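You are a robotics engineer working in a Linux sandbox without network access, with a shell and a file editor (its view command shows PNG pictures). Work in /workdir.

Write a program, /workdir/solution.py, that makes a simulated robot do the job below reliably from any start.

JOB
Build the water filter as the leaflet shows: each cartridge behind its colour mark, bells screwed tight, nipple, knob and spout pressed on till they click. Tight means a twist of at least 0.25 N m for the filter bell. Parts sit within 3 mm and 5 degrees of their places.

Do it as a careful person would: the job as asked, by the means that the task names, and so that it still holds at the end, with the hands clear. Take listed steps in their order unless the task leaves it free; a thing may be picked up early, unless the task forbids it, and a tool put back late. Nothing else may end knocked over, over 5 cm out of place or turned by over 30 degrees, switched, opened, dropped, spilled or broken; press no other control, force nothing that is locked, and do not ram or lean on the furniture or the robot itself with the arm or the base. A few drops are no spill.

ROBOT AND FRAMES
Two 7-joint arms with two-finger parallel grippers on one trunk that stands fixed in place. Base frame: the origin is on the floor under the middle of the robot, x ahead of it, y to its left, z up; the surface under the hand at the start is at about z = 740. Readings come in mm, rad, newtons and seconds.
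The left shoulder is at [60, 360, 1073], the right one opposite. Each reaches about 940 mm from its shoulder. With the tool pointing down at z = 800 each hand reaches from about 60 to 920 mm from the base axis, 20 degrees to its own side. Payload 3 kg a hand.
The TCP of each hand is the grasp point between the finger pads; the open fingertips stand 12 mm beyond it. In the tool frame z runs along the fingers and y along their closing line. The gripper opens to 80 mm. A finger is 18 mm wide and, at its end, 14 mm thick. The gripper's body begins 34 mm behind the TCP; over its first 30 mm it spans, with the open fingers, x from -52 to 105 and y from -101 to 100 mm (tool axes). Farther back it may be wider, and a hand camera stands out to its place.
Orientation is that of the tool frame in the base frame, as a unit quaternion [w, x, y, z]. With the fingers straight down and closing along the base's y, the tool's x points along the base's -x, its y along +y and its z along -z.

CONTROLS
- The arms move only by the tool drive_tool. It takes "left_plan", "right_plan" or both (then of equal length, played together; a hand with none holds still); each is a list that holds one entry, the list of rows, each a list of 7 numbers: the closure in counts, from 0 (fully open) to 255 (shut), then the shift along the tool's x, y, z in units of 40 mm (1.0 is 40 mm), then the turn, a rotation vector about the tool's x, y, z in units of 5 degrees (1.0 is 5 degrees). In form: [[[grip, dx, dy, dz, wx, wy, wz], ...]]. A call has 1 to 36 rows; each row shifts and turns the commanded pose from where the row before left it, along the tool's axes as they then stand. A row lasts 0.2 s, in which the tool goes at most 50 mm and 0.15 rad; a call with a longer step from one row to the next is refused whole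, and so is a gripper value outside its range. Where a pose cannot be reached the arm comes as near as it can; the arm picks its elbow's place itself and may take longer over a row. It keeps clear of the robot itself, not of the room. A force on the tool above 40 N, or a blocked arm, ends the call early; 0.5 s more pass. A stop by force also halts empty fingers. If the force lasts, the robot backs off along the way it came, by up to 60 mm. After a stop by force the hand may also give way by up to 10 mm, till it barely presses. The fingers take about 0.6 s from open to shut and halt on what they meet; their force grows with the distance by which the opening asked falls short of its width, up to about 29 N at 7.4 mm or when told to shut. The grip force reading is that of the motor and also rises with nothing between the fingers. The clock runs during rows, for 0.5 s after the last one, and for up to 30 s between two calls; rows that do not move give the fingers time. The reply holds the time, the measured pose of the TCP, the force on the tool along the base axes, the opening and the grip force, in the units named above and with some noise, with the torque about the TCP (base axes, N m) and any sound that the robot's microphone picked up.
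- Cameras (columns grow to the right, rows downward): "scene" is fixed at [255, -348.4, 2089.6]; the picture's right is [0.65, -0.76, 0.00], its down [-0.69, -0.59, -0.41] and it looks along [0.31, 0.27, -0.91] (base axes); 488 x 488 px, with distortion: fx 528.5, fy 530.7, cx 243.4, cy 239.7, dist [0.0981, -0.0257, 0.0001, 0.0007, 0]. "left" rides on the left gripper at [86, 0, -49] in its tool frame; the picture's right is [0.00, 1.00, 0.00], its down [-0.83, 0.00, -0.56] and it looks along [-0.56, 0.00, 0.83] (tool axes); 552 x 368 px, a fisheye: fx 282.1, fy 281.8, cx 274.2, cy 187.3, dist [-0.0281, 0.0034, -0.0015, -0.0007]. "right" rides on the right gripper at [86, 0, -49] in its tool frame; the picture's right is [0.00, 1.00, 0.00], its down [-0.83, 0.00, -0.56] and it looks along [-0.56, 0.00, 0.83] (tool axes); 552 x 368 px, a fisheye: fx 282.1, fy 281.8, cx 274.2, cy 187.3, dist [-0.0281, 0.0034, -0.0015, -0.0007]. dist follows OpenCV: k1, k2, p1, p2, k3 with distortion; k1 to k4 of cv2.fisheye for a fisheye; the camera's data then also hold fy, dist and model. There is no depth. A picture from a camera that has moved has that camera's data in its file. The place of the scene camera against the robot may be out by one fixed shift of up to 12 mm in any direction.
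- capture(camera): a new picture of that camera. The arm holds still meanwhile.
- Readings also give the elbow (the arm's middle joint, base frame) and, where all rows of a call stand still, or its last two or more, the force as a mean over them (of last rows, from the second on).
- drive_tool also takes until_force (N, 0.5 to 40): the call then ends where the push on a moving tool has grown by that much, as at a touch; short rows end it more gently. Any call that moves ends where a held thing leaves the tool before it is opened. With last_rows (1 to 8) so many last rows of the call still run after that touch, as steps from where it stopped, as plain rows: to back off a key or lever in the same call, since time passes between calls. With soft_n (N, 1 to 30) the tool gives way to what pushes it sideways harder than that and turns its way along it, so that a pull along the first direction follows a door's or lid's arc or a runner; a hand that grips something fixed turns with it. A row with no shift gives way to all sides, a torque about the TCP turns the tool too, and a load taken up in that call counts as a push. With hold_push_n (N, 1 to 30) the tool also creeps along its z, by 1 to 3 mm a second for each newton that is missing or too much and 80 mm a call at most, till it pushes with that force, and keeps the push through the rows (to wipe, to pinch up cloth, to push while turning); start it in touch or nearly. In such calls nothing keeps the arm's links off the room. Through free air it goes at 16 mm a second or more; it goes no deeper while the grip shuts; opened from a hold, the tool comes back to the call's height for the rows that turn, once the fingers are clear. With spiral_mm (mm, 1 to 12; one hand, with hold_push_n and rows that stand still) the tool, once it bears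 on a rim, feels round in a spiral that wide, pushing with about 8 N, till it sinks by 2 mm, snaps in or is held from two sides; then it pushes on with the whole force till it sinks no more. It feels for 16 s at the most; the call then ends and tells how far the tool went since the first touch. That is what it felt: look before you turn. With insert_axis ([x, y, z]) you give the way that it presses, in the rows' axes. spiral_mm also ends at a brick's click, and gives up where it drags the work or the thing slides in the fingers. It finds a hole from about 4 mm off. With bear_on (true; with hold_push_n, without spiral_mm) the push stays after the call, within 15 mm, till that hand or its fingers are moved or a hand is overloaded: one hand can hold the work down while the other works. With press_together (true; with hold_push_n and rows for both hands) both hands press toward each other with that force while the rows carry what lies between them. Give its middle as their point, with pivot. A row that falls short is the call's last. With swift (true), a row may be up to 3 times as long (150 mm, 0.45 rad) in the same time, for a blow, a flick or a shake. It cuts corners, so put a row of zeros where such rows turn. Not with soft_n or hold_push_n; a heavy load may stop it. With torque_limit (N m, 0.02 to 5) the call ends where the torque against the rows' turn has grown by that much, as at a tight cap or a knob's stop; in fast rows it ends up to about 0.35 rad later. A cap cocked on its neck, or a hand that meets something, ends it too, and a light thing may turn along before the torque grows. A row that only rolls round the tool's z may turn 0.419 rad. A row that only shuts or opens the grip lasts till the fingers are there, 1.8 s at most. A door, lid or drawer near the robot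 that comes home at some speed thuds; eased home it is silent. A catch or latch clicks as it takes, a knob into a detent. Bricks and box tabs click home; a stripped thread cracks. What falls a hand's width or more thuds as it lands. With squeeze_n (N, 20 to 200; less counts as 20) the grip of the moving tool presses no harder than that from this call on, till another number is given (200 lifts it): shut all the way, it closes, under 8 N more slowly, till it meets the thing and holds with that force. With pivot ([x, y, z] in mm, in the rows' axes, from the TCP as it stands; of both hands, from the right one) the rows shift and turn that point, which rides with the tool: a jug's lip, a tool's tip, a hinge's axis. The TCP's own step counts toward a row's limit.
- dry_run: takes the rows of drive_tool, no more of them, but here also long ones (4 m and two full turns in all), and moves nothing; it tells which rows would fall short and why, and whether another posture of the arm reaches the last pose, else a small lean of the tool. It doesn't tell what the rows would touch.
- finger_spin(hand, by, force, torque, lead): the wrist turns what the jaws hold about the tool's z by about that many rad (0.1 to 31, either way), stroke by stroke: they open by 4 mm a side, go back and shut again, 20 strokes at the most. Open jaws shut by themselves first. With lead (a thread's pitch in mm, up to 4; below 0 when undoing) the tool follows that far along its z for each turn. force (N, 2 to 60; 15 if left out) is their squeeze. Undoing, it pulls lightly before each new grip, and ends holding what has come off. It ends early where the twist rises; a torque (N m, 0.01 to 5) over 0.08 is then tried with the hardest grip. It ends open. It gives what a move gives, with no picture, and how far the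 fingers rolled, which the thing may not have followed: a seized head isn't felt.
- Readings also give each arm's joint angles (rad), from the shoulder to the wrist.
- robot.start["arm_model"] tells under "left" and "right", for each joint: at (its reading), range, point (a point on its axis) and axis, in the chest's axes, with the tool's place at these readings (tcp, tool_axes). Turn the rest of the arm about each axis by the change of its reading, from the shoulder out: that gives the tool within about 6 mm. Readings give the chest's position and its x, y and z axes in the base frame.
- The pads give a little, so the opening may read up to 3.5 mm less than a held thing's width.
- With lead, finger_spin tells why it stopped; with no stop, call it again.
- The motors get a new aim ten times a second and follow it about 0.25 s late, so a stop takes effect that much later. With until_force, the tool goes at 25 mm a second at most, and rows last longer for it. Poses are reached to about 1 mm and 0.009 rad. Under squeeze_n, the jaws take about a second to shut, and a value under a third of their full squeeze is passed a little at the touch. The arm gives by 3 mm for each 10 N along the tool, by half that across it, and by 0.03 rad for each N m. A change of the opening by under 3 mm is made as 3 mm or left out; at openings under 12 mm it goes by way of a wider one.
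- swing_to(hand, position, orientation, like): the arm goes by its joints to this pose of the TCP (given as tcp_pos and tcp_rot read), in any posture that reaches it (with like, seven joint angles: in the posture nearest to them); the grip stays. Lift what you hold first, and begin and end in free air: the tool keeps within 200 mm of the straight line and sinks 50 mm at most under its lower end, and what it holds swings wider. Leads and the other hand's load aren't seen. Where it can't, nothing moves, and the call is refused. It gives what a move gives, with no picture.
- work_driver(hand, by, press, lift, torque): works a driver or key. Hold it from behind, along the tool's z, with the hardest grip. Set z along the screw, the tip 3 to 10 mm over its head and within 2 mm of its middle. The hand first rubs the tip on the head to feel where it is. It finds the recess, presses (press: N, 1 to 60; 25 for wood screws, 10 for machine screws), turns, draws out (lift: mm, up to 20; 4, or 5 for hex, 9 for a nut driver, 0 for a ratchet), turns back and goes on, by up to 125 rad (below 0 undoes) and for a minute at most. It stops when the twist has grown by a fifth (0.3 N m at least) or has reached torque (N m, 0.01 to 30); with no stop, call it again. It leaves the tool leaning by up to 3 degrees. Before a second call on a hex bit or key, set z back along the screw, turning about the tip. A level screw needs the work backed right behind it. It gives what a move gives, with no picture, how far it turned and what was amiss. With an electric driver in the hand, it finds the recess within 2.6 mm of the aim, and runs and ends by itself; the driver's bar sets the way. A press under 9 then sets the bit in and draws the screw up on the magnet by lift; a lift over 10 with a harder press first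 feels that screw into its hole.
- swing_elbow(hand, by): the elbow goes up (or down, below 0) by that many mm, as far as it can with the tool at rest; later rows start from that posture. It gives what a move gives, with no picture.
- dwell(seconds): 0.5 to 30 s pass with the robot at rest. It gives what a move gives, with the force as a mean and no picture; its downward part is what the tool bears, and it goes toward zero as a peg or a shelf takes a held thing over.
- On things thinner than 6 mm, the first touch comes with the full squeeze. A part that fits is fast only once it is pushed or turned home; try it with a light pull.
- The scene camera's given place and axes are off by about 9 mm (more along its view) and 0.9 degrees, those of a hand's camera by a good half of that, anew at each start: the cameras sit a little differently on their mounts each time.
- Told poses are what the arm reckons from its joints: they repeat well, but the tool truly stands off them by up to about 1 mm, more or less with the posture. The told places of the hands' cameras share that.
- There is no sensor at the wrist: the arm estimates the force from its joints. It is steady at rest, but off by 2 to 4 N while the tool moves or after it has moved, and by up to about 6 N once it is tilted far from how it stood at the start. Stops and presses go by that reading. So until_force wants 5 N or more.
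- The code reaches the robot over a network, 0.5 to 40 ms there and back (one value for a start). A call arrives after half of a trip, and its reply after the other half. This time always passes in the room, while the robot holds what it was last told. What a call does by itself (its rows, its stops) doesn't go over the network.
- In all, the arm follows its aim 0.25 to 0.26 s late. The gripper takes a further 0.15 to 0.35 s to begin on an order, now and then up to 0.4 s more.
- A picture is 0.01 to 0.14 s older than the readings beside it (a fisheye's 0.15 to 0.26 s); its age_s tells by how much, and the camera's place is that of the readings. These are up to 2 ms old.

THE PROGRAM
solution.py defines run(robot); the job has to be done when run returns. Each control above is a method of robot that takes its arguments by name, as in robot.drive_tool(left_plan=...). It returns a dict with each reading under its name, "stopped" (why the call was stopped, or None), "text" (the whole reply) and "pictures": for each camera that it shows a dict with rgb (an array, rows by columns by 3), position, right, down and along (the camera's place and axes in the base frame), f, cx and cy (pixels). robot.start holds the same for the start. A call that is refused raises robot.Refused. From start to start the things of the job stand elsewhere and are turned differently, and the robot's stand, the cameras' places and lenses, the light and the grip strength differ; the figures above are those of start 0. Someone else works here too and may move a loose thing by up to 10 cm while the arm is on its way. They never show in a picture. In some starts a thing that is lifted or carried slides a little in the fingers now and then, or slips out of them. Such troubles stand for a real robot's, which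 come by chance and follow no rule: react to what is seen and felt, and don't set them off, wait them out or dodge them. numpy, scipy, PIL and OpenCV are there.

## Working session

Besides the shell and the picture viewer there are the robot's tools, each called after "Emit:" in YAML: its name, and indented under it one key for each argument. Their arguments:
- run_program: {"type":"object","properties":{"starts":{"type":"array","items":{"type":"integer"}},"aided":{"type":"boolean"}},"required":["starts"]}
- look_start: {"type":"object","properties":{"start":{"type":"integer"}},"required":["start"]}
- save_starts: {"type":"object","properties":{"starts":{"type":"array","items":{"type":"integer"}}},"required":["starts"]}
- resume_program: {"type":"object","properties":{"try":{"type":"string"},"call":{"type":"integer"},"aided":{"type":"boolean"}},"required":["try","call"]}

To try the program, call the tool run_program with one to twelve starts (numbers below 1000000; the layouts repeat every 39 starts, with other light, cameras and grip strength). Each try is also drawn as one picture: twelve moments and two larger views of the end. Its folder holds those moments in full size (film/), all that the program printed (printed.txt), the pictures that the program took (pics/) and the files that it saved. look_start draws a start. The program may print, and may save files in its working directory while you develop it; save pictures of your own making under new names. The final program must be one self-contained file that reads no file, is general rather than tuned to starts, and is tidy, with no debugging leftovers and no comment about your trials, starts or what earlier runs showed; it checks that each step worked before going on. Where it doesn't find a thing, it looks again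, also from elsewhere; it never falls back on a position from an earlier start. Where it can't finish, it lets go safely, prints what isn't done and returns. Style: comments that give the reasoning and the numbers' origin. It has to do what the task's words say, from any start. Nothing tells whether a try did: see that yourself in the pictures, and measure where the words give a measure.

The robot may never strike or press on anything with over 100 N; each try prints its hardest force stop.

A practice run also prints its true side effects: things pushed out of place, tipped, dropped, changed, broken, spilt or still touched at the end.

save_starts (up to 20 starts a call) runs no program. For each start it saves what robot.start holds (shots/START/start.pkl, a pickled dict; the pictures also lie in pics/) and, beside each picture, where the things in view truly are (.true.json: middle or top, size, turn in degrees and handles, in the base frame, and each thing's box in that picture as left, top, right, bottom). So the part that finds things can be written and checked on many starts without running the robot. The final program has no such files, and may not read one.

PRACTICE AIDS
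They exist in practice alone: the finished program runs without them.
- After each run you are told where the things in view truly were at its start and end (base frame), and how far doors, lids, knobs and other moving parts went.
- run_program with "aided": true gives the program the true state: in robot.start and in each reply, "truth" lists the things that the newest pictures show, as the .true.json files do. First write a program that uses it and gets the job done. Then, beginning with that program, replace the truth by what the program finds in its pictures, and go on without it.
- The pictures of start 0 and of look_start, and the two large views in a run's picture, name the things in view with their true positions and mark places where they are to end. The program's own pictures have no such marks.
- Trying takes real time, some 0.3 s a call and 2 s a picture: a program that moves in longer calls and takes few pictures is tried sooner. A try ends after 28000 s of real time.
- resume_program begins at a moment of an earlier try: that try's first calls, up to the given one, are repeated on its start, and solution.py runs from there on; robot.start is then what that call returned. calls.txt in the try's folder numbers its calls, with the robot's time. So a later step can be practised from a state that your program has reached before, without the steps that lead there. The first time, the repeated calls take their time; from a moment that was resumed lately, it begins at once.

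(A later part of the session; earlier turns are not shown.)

Emit:
run_program:
  starts: [1029,1030,1031,1032,1033,1034,1035,1036,1037,1038,1039,1040]
  aided: true

```text
start 1029: the program ran to its end; ended at 728 s after 346 calls; force stops 0; side effects: none; picture: runs/027_start1029/film.png
truly, at the start (base frame, mm): filter base middle [640.0, -27.0, 769.0], turned -95.0 degrees; seal ring middle [612.0, 390.0, 754.0], turned -102.0 degrees; sediment cartridge middle [778.0, 265.0, 792.0], turned -102.0 degrees; seal ring middle [594.0, 304.0, 754.0], turned -102.0 degrees; carbon cartridge middle [760.0, 179.0, 792.0], turned -102.0 degrees; seal ring middle [576.0, 218.0, 754.0], turned -102.0 degrees; ceramic cartridge middle [796.0, 351.0, 792.0], turned -102.0 degrees; filter bell middle [766.0, -269.0, 804.0], turned -96.0 degrees; filter bell middle [756.0, -357.0, 804.0], turned -96.0 degrees; filter bell middle [746.0, -444.0, 804.0], turned -96.0 degrees; hose nipple middle [675.0, 216.0, 770.0], turned -102.0 degrees; swan spout middle [596.0, -391.0, 817.0], turned -6.0 degrees; tap knob middle [590.0, -268.0, 755.0], turned -96.0 degrees; aluminium tray middle [690.0, 284.0, 749.0], turned -102.0 degrees; baking tray middle [672.0, -348.0, 749.0], turned -96.0 degrees
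truly, at the end (base frame, mm): filter base middle [640.0, -26.0, 769.0], turned -96.0 degrees; seal ring middle [655.0, -114.0, 776.0], turned -127.0 degrees; sediment cartridge middle [672.0, 56.0, 822.0], turned -126.0 degrees; seal ring middle [663.0, -28.0, 776.0], turned -134.0 degrees; carbon cartridge middle [663.0, -29.0, 822.0], turned -101.0 degrees; seal ring middle [672.0, 56.0, 776.0], turned -105.0 degrees; ceramic cartridge middle [655.0, -114.0, 822.0], turned -155.0 degrees; filter bell middle [655.0, -114.0, 838.0], turned -85.0 degrees; filter bell middle [672.0, 57.0, 838.0], turned -89.0 degrees; filter bell middle [664.0, -29.0, 838.0], turned -70.0 degrees; hose nipple middle [608.0, 89.0, 800.0], turned -115.0 degrees; swan spout middle [557.0, -131.0, 848.0], turned -95.0 degrees; tap knob middle [593.0, -65.0, 791.0], turned -87.0 degrees; baking tray middle [671.0, -348.0, 749.0], turned -96.0 degrees; aluminium tray middle [690.0, 284.0, 749.0], turned -102.0 degrees
725 The filter is built.
end 728 s, 346 calls

start 1030: the program ran to its end; ended at 754 s after 348 calls; force stops 0; side effects: none; picture: runs/027_start1030/film.png
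truly, at the start (base frame, mm): filter base middle [649.0, -25.0, 769.0], turned -91.0 degrees; seal ring middle [602.0, 393.0, 754.0], turned -100.0 degrees; sediment cartridge middle [773.0, 275.0, 792.0], turned -100.0 degrees; seal ring middle [587.0, 306.0, 754.0], turned -100.0 degrees; carbon cartridge middle [758.0, 188.0, 792.0], turned -100.0 degrees; seal ring middle [573.0, 219.0, 754.0], turned -100.0 degrees; ceramic cartridge middle [787.0, 361.0, 792.0], turned -100.0 degrees; filter bell middle [742.0, -246.0, 804.0], turned -86.0 degrees; filter bell middle [748.0, -334.0, 804.0], turned -86.0 degrees; filter bell middle [754.0, -421.0, 804.0], turned -86.0 degrees; hose nipple middle [672.0, 221.0, 770.0], turned -100.0 degrees; swan spout middle [597.0, -396.0, 817.0], turned 4.0 degrees; tap knob middle [569.0, -276.0, 755.0], turned -86.0 degrees; aluminium tray middle [684.0, 290.0, 749.0], turned -100.0 degrees; baking tray middle [663.0, -340.0, 749.0], turned -86.0 degrees
truly, at the end (base frame, mm): filter base middle [648.0, -24.0, 769.0], turned -93.0 degrees; seal ring middle [667.0, -111.0, 776.0], turned -133.0 degrees; sediment cartridge middle [677.0, 61.0, 822.0], turned -125.0 degrees; seal ring middle [677.0, 61.0, 776.0], turned -135.0 degrees; carbon cartridge middle [672.0, -25.0, 822.0], turned -95.0 degrees; seal ring middle [672.0, -26.0, 776.0], turned -122.0 degrees; ceramic cartridge middle [668.0, -111.0, 822.0], turned -155.0 degrees; filter bell middle [672.0, -25.0, 838.0], turned -90.0 degrees; filter bell middle [667.0, -111.0, 838.0], turned -74.0 degrees; filter bell middle [677.0, 61.0, 838.0], turned -33.0 degrees; hose nipple middle [612.0, 90.0, 800.0], turned -112.0 degrees; swan spout middle [570.0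, -131.0, 848.0], turned -93.0 degrees; tap knob middle [603.0, -64.0, 791.0], turned -81.0 degrees; baking tray middle [663.0, -340.0, 749.0], turned -86.0 degrees; aluminium tray middle [684.0, 290.0, 749.0], turned -100.0 degrees
751 The filter is built.
end 754 s, 348 calls

start 1031: the program ran to its end; ended at 733 s after 345 calls; force stops 0; side effects: none; picture: runs/027_start1031/film.png
truly, at the start (base frame, mm): filter base middle [726.0, 22.0, 769.0], turned -94.0 degrees; seal ring middle [655.0, 451.0, 754.0], turned -96.0 degrees; sediment cartridge middle [833.0, 345.0, 792.0], turned -96.0 degrees; seal ring middle [646.0, 363.0, 754.0], turned -96.0 degrees; carbon cartridge middle [824.0, 257.0, 792.0], turned -96.0 degrees; seal ring middle [637.0, 276.0, 754.0], turned -96.0 degrees; ceramic cartridge middle [842.0, 432.0, 792.0], turned -96.0 degrees; filter bell middle [806.0, -196.0, 804.0], turned -86.0 degrees; filter bell middle [812.0, -284.0, 804.0], turned -86.0 degrees; filter bell middle [818.0, -372.0, 804.0], turned -86.0 degrees; hose nipple middle [737.0, 284.0, 770.0], turned -96.0 degrees; swan spout middle [661.0, -347.0, 817.0], turned 4.0 degrees; tap knob middle [632.0, -227.0, 755.0], turned -86.0 degrees; baking tray middle [727.0, -290.0, 749.0], turned -86.0 degrees; filter leaflet middle [1006.0, 16.0, 873.0], turned -90.0 degrees
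truly, at the end (base frame, mm): filter base middle [728.0, 23.0, 769.0], turned -95.0 degrees; seal ring middle [745.0, -64.0, 776.0], turned -120.0 degrees; sediment cartridge middle [759.0, 107.0, 822.0], turned -126.0 degrees; seal ring middle [752.0, 21.0, 776.0], turned -124.0 degrees; carbon cartridge middle [752.0, 21.0, 822.0], turned -100.0 degrees; seal ring middle [759.0, 106.0, 776.0], turned -112.0 degrees; ceramic cartridge middle [745.0, -64.0, 822.0], turned -154.0 degrees; filter bell middle [745.0, -65.0, 838.0], turned -80.0 degrees; filter bell middle [752.0, 21.0, 838.0], turned -95.0 degrees; filter bell middle [759.0, 107.0, 838.0], turned -31.0 degrees; hose nipple middle [695.0, 138.0, 800.0], turned -108.0 degrees; swan spout middle [647.0, -82.0, 848.0], turned -95.0 degrees; tap knob middle [682.0, -16.0, 791.0], turned -85.0 degrees; aluminium tray middle [743.0, 354.0, 749.0], turned -96.0 degrees; baking tray middle [727.0, -290.0, 749.0], turned -86.0 degrees
730 The filter is built.
end 733 s, 345 calls

start 1032: the program ran to its end; ended at 771 s after 354 calls; force stops 0; side effects: none; picture: runs/027_start1032/film.png
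truly, at the start (base frame, mm): filter base middle [710.0, 80.0, 769.0], turned -90.0 degrees; seal ring middle [662.0, 491.0, 754.0], turned -102.0 degrees; sediment cartridge middle [828.0, 365.0, 792.0], turned -102.0 degrees; seal ring middle [644.0, 404.0, 754.0], turned -102.0 degrees; carbon cartridge middle [810.0, 279.0, 792.0], turned -102.0 degrees; seal ring middle [626.0, 318.0, 754.0], turned -102.0 degrees; ceramic cartridge middle [846.0, 451.0, 792.0], turned -102.0 degrees; filter bell middle [808.0, -171.0, 804.0], turned -96.0 degrees; filter bell middle [800.0, -259.0, 804.0], turned -96.0 degrees; filter bell middle [791.0, -346.0, 804.0], turned -96.0 degrees; hose nipple middle [725.0, 316.0, 770.0], turned -102.0 degrees; swan spout middle [640.0, -295.0, 817.0], turned -6.0 degrees; tap knob middle [633.0, -172.0, 755.0], turned -96.0 degrees; baking tray middle [715.0, -251.0, 749.0], turned -96.0 degrees
truly, at the end (base frame, mm): filter base middle [711.0, 82.0, 769.0], turned -92.0 degrees; seal ring middle [732.0, -4.0, 776.0], turned -118.0 degrees; sediment cartridge middle [737.0, 167.0, 822.0], turned -130.0 degrees; seal ring middle [734.0, 82.0, 776.0], turned -118.0 degrees; carbon cartridge middle [734.0, 81.0, 822.0], turned -145.0 degrees; seal ring middle [738.0, 167.0, 776.0], turned -107.0 degrees; ceramic cartridge middle [732.0, -5.0, 822.0], turned -143.0 degrees; filter bell middle [732.0, -5.0, 838.0], turned -88.0 degrees; filter bell middle [735.0, 81.0, 838.0], turned -92.0 degrees; filter bell middle [737.0, 167.0, 838.0], turned -94.0 degrees; hose nipple middle [671.0, 195.0, 800.0], turned -107.0 degrees; swan spout middle [635.0, -28.0, 848.0], turned -92.0 degrees; tap knob middle [666.0, 40.0, 791.0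], turned -80.0 degrees; aluminium tray middle [740.0, 384.0, 749.0], turned -102.0 degrees; baking tray middle [715.0, -251.0, 749.0], turned -96.0 degrees
767 The filter is built.
end 770 s, 354 calls

start 1033: the program ran to its end; ended at 734 s after 347 calls; force stops 0; side effects: none; picture: runs/027_start1033/film.png
truly, at the start (base frame, mm): filter base middle [716.0, -27.0, 769.0], turned -92.0 degrees; seal ring middle [662.0, 390.0, 754.0], turned -102.0 degrees; sediment cartridge middle [828.0, 265.0, 792.0], turned -102.0 degrees; seal ring middle [644.0, 304.0, 754.0], turned -102.0 degrees; carbon cartridge middle [810.0, 179.0, 792.0], turned -102.0 degrees; seal ring middle [626.0, 218.0, 754.0], turned -102.0 degrees; ceramic cartridge middle [846.0, 351.0, 792.0], turned -102.0 degrees; filter bell middle [805.0, -252.0, 804.0], turned -86.0 degrees; filter bell middle [811.0, -340.0, 804.0], turned -86.0 degrees; filter bell middle [818.0, -428.0, 804.0], turned -86.0 degrees; hose nipple middle [725.0, 215.0, 770.0], turned -102.0 degrees; swan spout middle [660.0, -403.0, 817.0], turned 4.0 degrees; tap knob middle [632.0, -283.0, 755.0], turned -86.0 degrees; baking tray middle [726.0, -346.0, 749.0], turned -86.0 degrees
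truly, at the end (base frame, mm): filter base middle [718.0, -27.0, 769.0], turned -93.0 degrees; seal ring middle [737.0, -113.0, 776.0], turned -121.0 degrees; sediment cartridge middle [745.0, 58.0, 822.0], turned -124.0 degrees; seal ring middle [745.0, 58.0, 776.0], turned -128.0 degrees; carbon cartridge middle [741.0, -28.0, 822.0], turned -94.0 degrees; seal ring middle [742.0, -27.0, 776.0], turned -121.0 degrees; ceramic cartridge middle [737.0, -114.0, 822.0], turned -158.0 degrees; filter bell middle [742.0, -28.0, 838.0], turned -98.0 degrees; filter bell middle [738.0, -114.0, 838.0], turned -69.0 degrees; filter bell middle [746.0, 58.0, 838.0], turned -34.0 degrees; hose nipple middle [680.0, 87.0, 800.0], turned -113.0 degrees; swan spout middle [640.0, -135.0, 848.0], turned -93.0 degrees; tap knob middle [673.0, -68.0, 791.0], turned -83.0 degrees; baking tray middle [726.0, -346.0, 749.0], turned -86.0 degrees; aluminium tray middle [740.0, 284.0, 749.0], turned -102.0 degrees
730 The filter is built.
end 734 s, 347 calls

start 1034: the program ran to its end; ended at 754 s after 358 calls; force stops 0; side effects: none; picture: runs/027_start1034/film.png
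truly, at the start (base frame, mm): filter base middle [660.0, -20.0, 769.0], turned -90.0 degrees; seal ring middle [612.0, 390.0, 754.0], turned -102.0 degrees; sediment cartridge middle [778.0, 265.0, 792.0], turned -102.0 degrees; seal ring middle [594.0, 304.0, 754.0], turned -102.0 degrees; carbon cartridge middle [760.0, 179.0, 792.0], turned -102.0 degrees; seal ring middle [576.0, 218.0, 754.0], turned -102.0 degrees; ceramic cartridge middle [796.0, 351.0, 792.0], turned -102.0 degrees; filter bell middle [755.0, -255.0, 804.0], turned -96.0 degrees; filter bell middle [746.0, -342.0, 804.0], turned -96.0 degrees; filter bell middle [737.0, -430.0, 804.0], turned -96.0 degrees; hose nipple middle [675.0, 216.0, 770.0], turned -102.0 degrees; swan spout middle [586.0, -378.0, 817.0], turned -6.0 degrees; tap knob middle [579.0, -255.0, 755.0], turned -96.0 degrees; baking tray middle [661.0, -334.0, 749.0], turned -96.0 degrees; aluminium tray middle [690.0, 284.0, 749.0], turned -102.0 degrees
truly, at the end (base frame, mm): filter base middle [660.0, -19.0, 769.0], turned -91.0 degrees; seal ring middle [683.0, -19.0, 776.0], turned -125.0 degrees; sediment cartridge middle [685.0, 66.0, 822.0], turned -121.0 degrees; seal ring middle [684.0, 66.0, 776.0], turned -128.0 degrees; carbon cartridge middle [684.0, -19.0, 822.0], turned -95.0 degrees; seal ring middle [683.0, -106.0, 776.0], turned -130.0 degrees; ceramic cartridge middle [683.0, -105.0, 822.0], turned -154.0 degrees; filter bell middle [682.0, -106.0, 838.0], turned -88.0 degrees; filter bell middle [684.0, -20.0, 838.0], turned -99.0 degrees; filter bell middle [685.0, 66.0, 838.0], turned -37.0 degrees; hose nipple middle [618.0, 93.0, 800.0], turned -114.0 degrees; swan spout middle [586.0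, -130.0, 848.0], turned -91.0 degrees; tap knob middle [616.0, -62.0, 791.0], turned -84.0 degrees; baking tray middle [661.0, -334.0, 749.0], turned -96.0 degrees; aluminium tray middle [690.0, 284.0, 749.0], turned -102.0 degrees
751 The filter is built.
end 754 s, 358 calls

start 1035: the program ran to its end; ended at 775 s after 358 calls; force stops 0; side effects: none; picture: runs/027_start1035/film.png
truly, at the start (base frame, mm): filter base middle [711.0, 26.0, 769.0], turned -86.0 degrees; seal ring middle [662.0, 441.0, 754.0], turned -102.0 degrees; sediment cartridge middle [828.0, 315.0, 792.0], turned -102.0 degrees; seal ring middle [644.0, 354.0, 754.0], turned -102.0 degrees; carbon cartridge middle [810.0, 229.0, 792.0], turned -102.0 degrees; seal ring middle [626.0, 268.0, 754.0], turned -102.0 degrees; ceramic cartridge middle [846.0, 401.0, 792.0], turned -102.0 degrees; filter bell middle [820.0, -198.0, 804.0], turned -92.0 degrees; filter bell middle [818.0, -286.0, 804.0], turned -92.0 degrees; filter bell middle [815.0, -374.0, 804.0], turned -92.0 degrees; hose nipple middle [725.0, 266.0, 770.0], turned -102.0 degrees; swan spout middle [661.0, -332.0, 817.0], turned -2.0 degrees; tap knob middle [645.0, -210.0, 755.0], turned -92.0 degrees; aluminium tray middle [740.0, 334.0, 749.0], turned -102.0 degrees; baking tray middle [733.0, -283.0, 749.0], turned -92.0 degrees
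truly, at the end (base frame, mm): filter base middle [711.0, 28.0, 769.0], turned -89.0 degrees; seal ring middle [736.0, -57.0, 776.0], turned -131.0 degrees; sediment cartridge middle [733.0, 114.0, 822.0], turned -126.0 degrees; seal ring middle [735.0, 28.0, 776.0], turned -132.0 degrees; carbon cartridge middle [735.0, 28.0, 822.0], turned -146.0 degrees; seal ring middle [733.0, 115.0, 776.0], turned -105.0 degrees; ceramic cartridge middle [737.0, -57.0, 822.0], turned -154.0 degrees; filter bell middle [734.0, 115.0, 838.0], turned -92.0 degrees; filter bell middle [735.0, 29.0, 838.0], turned -95.0 degrees; filter bell middle [736.0, -57.0, 838.0], turned -73.0 degrees; hose nipple middle [666.0, 139.0, 800.0], turned -114.0 degrees; swan spout middle [641.0, -85.0, 848.0], turned -90.0 degrees; tap knob middle [669.0, -15.0, 791.0], turned -77.0 degrees; aluminium tray middle [740.0, 334.0, 749.0], turned -102.0 degrees; baking tray middle [733.0, -283.0, 749.0], turned -92.0 degrees
771 The filter is built.
end 775 s, 358 calls

start 1036: the program ran to its end; ended at 760 s after 350 calls; force stops 0; side effects: none; picture: runs/027_start1036/film.png
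truly, at the start (base frame, mm): filter base middle [691.0, -131.0, 769.0], turned -92.0 degrees; seal ring middle [654.0, 298.0, 754.0], turned -102.0 degrees; sediment cartridge middle [819.0, 172.0, 792.0], turned -102.0 degrees; seal ring middle [635.0, 212.0, 754.0], turned -102.0 degrees; carbon cartridge middle [800.0, 86.0, 792.0], turned -102.0 degrees; seal ring middle [617.0, 126.0, 754.0], turned -102.0 degrees; ceramic cartridge middle [837.0, 258.0, 792.0], turned -102.0 degrees; filter bell middle [825.0, -337.0, 804.0], turned -90.0 degrees; filter bell middle [825.0, -425.0, 804.0], turned -90.0 degrees; filter bell middle [825.0, -513.0, 804.0], turned -90.0 degrees; hose nipple middle [716.0, 123.0, 770.0], turned -102.0 degrees; swan spout middle [670.0, -477.0, 817.0], turned 0.0 degrees; tap knob middle [650.0, -355.0, 755.0], turned -90.0 degrees; aluminium tray middle [731.0, 191.0, 749.0], turned -102.0 degrees; baking tray middle [740.0, -425.0, 749.0], turned -90.0 degrees
truly, at the end (base frame, mm): filter base middle [691.0, -129.0, 769.0], turned -92.0 degrees; seal ring middle [715.0, -130.0, 776.0], turned -130.0 degrees; sediment cartridge middle [718.0, -45.0, 822.0], turned -120.0 degrees; seal ring middle [713.0, -216.0, 776.0], turned -109.0 degrees; carbon cartridge middle [715.0, -130.0, 822.0], turned -99.0 degrees; seal ring middle [718.0, -45.0, 776.0], turned -102.0 degrees; ceramic cartridge middle [712.0, -216.0, 822.0], turned -117.0 degrees; filter bell middle [713.0, -216.0, 838.0], turned -75.0 degrees; filter bell middle [718.0, -44.0, 838.0], turned -49.0 degrees; filter bell middle [715.0, -130.0, 838.0], turned -59.0 degrees; hose nipple middle [652.0, -16.0, 800.0], turned -117.0 degrees; swan spout middle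 [616.0, -239.0, 848.0], turned -92.0 degrees; tap knob middle [647.0, -171.0, 791.0], turned -58.0 degrees; baking tray middle [740.0, -425.0, 749.0], turned -90.0 degrees; aluminium tray middle [731.0, 191.0, 749.0], turned -102.0 degrees
757 The filter is built.
end 760 s, 350 calls

start 1037: the program ran to its end; ended at 741 s after 350 calls; force stops 0; side effects: none; picture: runs/027_start1037/film.png
truly, at the start (base frame, mm): filter base middle [662.0, 20.0, 769.0], turned -92.0 degrees; seal ring middle [590.0, 447.0, 754.0], turned -98.0 degrees; sediment cartridge middle [763.0, 333.0, 792.0], turned -98.0 degrees; seal ring middle [577.0, 360.0, 754.0], turned -98.0 degrees; carbon cartridge middle [751.0, 246.0, 792.0], turned -98.0 degrees; seal ring middle [565.0, 272.0, 754.0], turned -98.0 degrees; ceramic cartridge middle [776.0, 420.0, 792.0], turned -98.0 degrees; filter bell middle [750.0, -192.0, 804.0], turned -91.0 degrees; filter bell middle [749.0, -280.0, 804.0], turned -91.0 degrees; filter bell middle [747.0, -368.0, 804.0], turned -91.0 degrees; hose nipple middle [665.0, 277.0, 770.0], turned -98.0 degrees; swan spout middle [593.0, -329.0, 817.0], turned -1.0 degrees; tap knob middle [575.0, -207.0, 755.0], turned -91.0 degrees; baking tray middle [664.0, -279.0, 749.0], turned -91.0 degrees; aluminium tray middle [674.0, 346.0, 749.0], turned -98.0 degrees
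truly, at the end (base frame, mm): filter base middle [662.0, 20.0, 769.0], turned -93.0 degrees; seal ring middle [681.0, -66.0, 776.0], turned -127.0 degrees; sediment cartridge middle [691.0, 104.0, 822.0], turned -130.0 degrees; seal ring middle [686.0, 18.0, 776.0], turned -133.0 degrees; carbon cartridge middle [686.0, 19.0, 822.0], turned -94.0 degrees; seal ring middle [691.0, 106.0, 776.0], turned -96.0 degrees; ceramic cartridge middle [681.0, -66.0, 822.0], turned -148.0 degrees; filter bell middle [686.0, 19.0, 838.0], turned -91.0 degrees; filter bell middle [681.0, -67.0, 838.0], turned -83.0 degrees; filter bell middle [691.0, 105.0, 838.0], turned -31.0 degrees; hose nipple middle [626.0, 135.0, 800.0], turned -112.0 degrees; swan spout middle [584.0, -87.0, 848.0], turned -94.0 degrees; tap knob middle [617.0, -20.0, 791.0], turned -82.0 degrees; aluminium tray middle [674.0, 346.0, 749.0], turned -98.0 degrees; baking tray middle [664.0, -279.0, 749.0], turned -91.0 degrees
738 The filter is built.
end 742 s, 350 calls

start 1038: the program ran to its end; ended at 777 s after 359 calls; force stops 0; side effects: none; picture: runs/027_start1038/film.png
truly, at the start (base frame, mm): filter base middle [723.0, -76.0, 769.0], turned -87.0 degrees; seal ring middle [641.0, 347.0, 754.0], turned -98.0 degrees; sediment cartridge middle [814.0, 233.0, 792.0], turned -98.0 degrees; seal ring middle [628.0, 260.0, 754.0], turned -98.0 degrees; carbon cartridge middle [801.0, 146.0, 792.0], turned -98.0 degrees; seal ring middle [615.0, 173.0, 754.0], turned -98.0 degrees; ceramic cartridge middle [827.0, 320.0, 792.0], turned -98.0 degrees; filter bell middle [820.0, -304.0, 804.0], turned -95.0 degrees; filter bell middle [813.0, -392.0, 804.0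], turned -95.0 degrees; filter bell middle [806.0, -480.0, 804.0], turned -95.0 degrees; hose nipple middle [715.0, 176.0, 770.0], turned -98.0 degrees; swan spout middle [654.0, -431.0, 817.0], turned -5.0 degrees; tap knob middle [644.0, -308.0, 755.0], turned -95.0 degrees; baking tray middle [728.0, -385.0, 749.0], turned -95.0 degrees; aluminium tray middle [725.0, 246.0, 749.0], turned -98.0 degrees
truly, at the end (base frame, mm): filter base middle [722.0, -76.0, 769.0], turned -88.0 degrees; seal ring middle [746.0, -75.0, 776.0], turned -126.0 degrees; sediment cartridge middle [743.0, 11.0, 822.0], turned -116.0 degrees; seal ring middle [742.0, 11.0, 776.0], turned -120.0 degrees; carbon cartridge middle [746.0, -75.0, 822.0], turned -95.0 degrees; seal ring middle [750.0, -161.0, 776.0], turned -127.0 degrees; ceramic cartridge middle [750.0, -161.0, 822.0], turned -113.0 degrees; filter bell middle [750.0, -161.0, 838.0], turned -76.0 degrees; filter bell middle [746.0, -75.0, 838.0], turned -92.0 degrees; filter bell middle [743.0, 11.0, 838.0], turned -36.0 degrees; hose nipple middle [675.0, 35.0, 800.0], turned -104.0 degrees; swan spout middle [655.0, -190.0, 848.0], turned -88.0 degrees; tap knob middle [681.0, -120.0, 791.0], turned -86.0 degrees; baking tray middle [728.0, -385.0, 749.0], turned -95.0 degrees; aluminium tray middle [725.0, 246.0, 749.0], turned -98.0 degrees
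678 knob: the knob is no longer where it was
774 The filter is built.
end 777 s, 359 calls

start 1039: the program ran to its end; ended at 774 s after 359 calls; force stops 0; side effects: none; picture: runs/027_start1039/film.png
truly, at the start (base frame, mm): filter base middle [734.0, -32.0, 769.0], turned -90.0 degrees; seal ring middle [662.0, 390.0, 754.0], turned -102.0 degrees; sediment cartridge middle [828.0, 265.0, 792.0], turned -102.0 degrees; seal ring middle [644.0, 304.0, 754.0], turned -102.0 degrees; carbon cartridge middle [810.0, 179.0, 792.0], turned -102.0 degrees; seal ring middle [626.0, 218.0, 754.0], turned -102.0 degrees; ceramic cartridge middle [846.0, 351.0, 792.0], turned -102.0 degrees; filter bell middle [800.0, -242.0, 804.0], turned -85.0 degrees; filter bell middle [807.0, -330.0, 804.0], turned -85.0 degrees; filter bell middle [814.0, -418.0, 804.0], turned -85.0 degrees; hose nipple middle [725.0, 215.0, 770.0], turned -102.0 degrees; swan spout middle [656.0, -394.0, 817.0], turned 4.0 degrees; tap knob middle [627.0, -274.0, 755.0], turned -85.0 degrees; aluminium tray middle [740.0, 284.0, 749.0], turned -102.0 degrees
truly, at the end (base frame, mm): filter base middle [734.0, -32.0, 769.0], turned -91.0 degrees; seal ring middle [756.0, -118.0, 776.0], turned -130.0 degrees; sediment cartridge middle [759.0, 53.0, 822.0], turned -124.0 degrees; seal ring middle [757.0, -33.0, 776.0], turned -121.0 degrees; carbon cartridge middle [757.0, -32.0, 822.0], turned -93.0 degrees; seal ring middle [759.0, 54.0, 776.0], turned -94.0 degrees; ceramic cartridge middle [756.0, -118.0, 822.0], turned -157.0 degrees; filter bell middle [759.0, 53.0, 838.0], turned -98.0 degrees; filter bell middle [756.0, -119.0, 838.0], turned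 -75.0 degrees; filter bell middle [758.0, -33.0, 838.0], turned -40.0 degrees; hose nipple middle [693.0, 80.0, 800.0], turned -114.0 degrees; swan spout middle [660.0, -143.0, 848.0], turned -91.0 degrees; tap knob middle [690.0, -75.0, 791.0], turned -80.0 degrees; baking tray middle [722.0, -337.0, 749.0], turned -85.0 degrees; aluminium tray middle [740.0, 284.0, 749.0], turned -102.0 degrees
412 setting on bell 2: the right hand was stopped in row 4 (right hand): the held thing left the tool; the command
771 The filter is built.
end 774 s, 359 calls

start 1040: the program ran to its end; ended at 747 s after 346 calls; force stops 0; side effects: none; picture: runs/027_start1040/film.png
truly, at the start (base frame, mm): filter base middle [639.0, -29.0, 769.0], turned -90.0 degrees; seal ring middle [612.0, 390.0, 754.0], turned -102.0 degrees; sediment cartridge middle [778.0, 265.0, 792.0], turned -102.0 degrees; seal ring middle [594.0, 304.0, 754.0], turned -102.0 degrees; carbon cartridge middle [760.0, 179.0, 792.0], turned -102.0 degrees; seal ring middle [576.0, 218.0, 754.0], turned -102.0 degrees; ceramic cartridge middle [796.0, 351.0, 792.0], turned -102.0 degrees; filter bell middle [753.0, -241.0, 804.0], turned -87.0 degrees; filter bell middle [759.0, -329.0, 804.0], turned -87.0 degrees; filter bell middle [764.0, -417.0, 804.0], turned -87.0 degrees; hose nipple middle [675.0, 216.0, 770.0], turned -102.0 degrees; swan spout middle [607.0, -389.0, 817.0], turned 3.0 degrees; tap knob middle [580.0, -269.0, 755.0], turned -87.0 degrees; aluminium tray middle [690.0, 284.0, 749.0], turned -102.0 degrees; baking tray middle [674.0, -334.0, 749.0], turned -87.0 degrees
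truly, at the end (base frame, mm): filter base middle [641.0, -28.0, 769.0], turned -90.0 degrees; seal ring middle [665.0, -113.0, 776.0], turned -130.0 degrees; sediment cartridge middle [666.0, 58.0, 822.0], turned -122.0 degrees; seal ring middle [666.0, 59.0, 776.0], turned -125.0 degrees; carbon cartridge middle [665.0, -28.0, 822.0], turned -96.0 degrees; seal ring middle [665.0, -27.0, 776.0], turned -126.0 degrees; ceramic cartridge middle [665.0, -114.0, 822.0], turned -155.0 degrees; filter bell middle [666.0, 58.0, 838.0], turned -85.0 degrees; filter bell middle [665.0, -28.0, 838.0], turned -41.0 degrees; filter bell middle [665.0, -114.0, 838.0], turned -64.0 degrees; hose nipple middle [599.0, 84.0, 800.0], turned -115.0 degrees; swan spout middle [569.0, -140.0, 848.0], turned -90.0 degrees; tap knob middle [598.0, -71.0, 791.0], turned -80.0 degrees; baking tray middle [674.0, -334.0, 749.0], turned -87.0 degrees; aluminium tray middle [690.0, 284.0, 749.0], turned -102.0 degrees
744 The filter is built.
end 747 s, 346 calls
```

```bash
cd /workdir; ls dev; wc -l dev/p*.py; cat dev/build.py
```

```text
build.py
cal.pkl
crop.py
explore_head.py
f.sh
fitbase.py
fitbase2.py
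fitlib.py
fitspout.py
geo.py
lay.py
lg.sh
mont.py
old_p6_v1.txt
p0.pkl
p1_head.py
p2_shapes.py
p3_vision.py
p4_kit.py
p5_hand.py
p6_job.py
p9_debug.py
ps.pkl
rect.py
ringstat.py
rs.py
show.py
t_base.py
t_base2.py
t_bs.py
t_bs2.py
t_col.py
t_f2.py
t_f3.py
t_f4.py
t_find.py
t_h3.py
t_held.py
t_held2.py
t_hunt.py
t_hunt2.py
t_marks.py
t_parts.py
t_pick.py
t_prof.py
t_rail.py
t_ring.py
t_ring2.py
t_ring3.py
t_sv.py
tools.py
x_off.py
x_txt.py
xh.py
   73 dev/p1_head.py
   93 dev/p2_shapes.py
  223 dev/p3_vision.py
   77 dev/p4_kit.py
  144 dev/p5_hand.py
  480 dev/p6_job.py
   69 dev/p9_debug.py
 1159 total
"""build.py [debug] [stop=NAME] [from=RUN:STEP] [extra=FILE]"""
import sys,re,glob
D='/workdir/dev/'; a=dict((x.split('=',1)+[1])[:2] for x in sys.argv[1:])
src=''.join(open(f).read() for f in sorted(glob.glob(D+'p[1-6]_*.py')))
if a:
    state=skip=None
    if 'from' in a:
        run,step=a['from'].split(':'); skip=[]
        for l in open(glob.glob(f'/workdir/runs/{run}/log.txt')[0]):
            m=re.match(r'\s*[\d.]+ STEP (.*) call (\d+) STATE (.*)',l)
            if m:
                if m[1].startswith(step): state=m[3]; print('resume at call',m[2]); break
                skip.append(m[1])
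    if 'skip' in a: skip=(skip or [])+a['skip'].split(',')
    src+=f"\nSTATE = {state}\nSKIP = {skip}\nSTOP = {a.get('stop')!r}\nGO_ON = {'goon' in a}\nATTEMPTS = {a.get('attempts','ATTEMPTS')}\n"
    if 'extra' in a: src+=open(D+a['extra']).read()
    src+=open(D+'p9_debug.py').read()
compile(src,'s','exec'); open('/workdir/solution.py','w').write(src); print(len(src.split('\n')),'lines')
```

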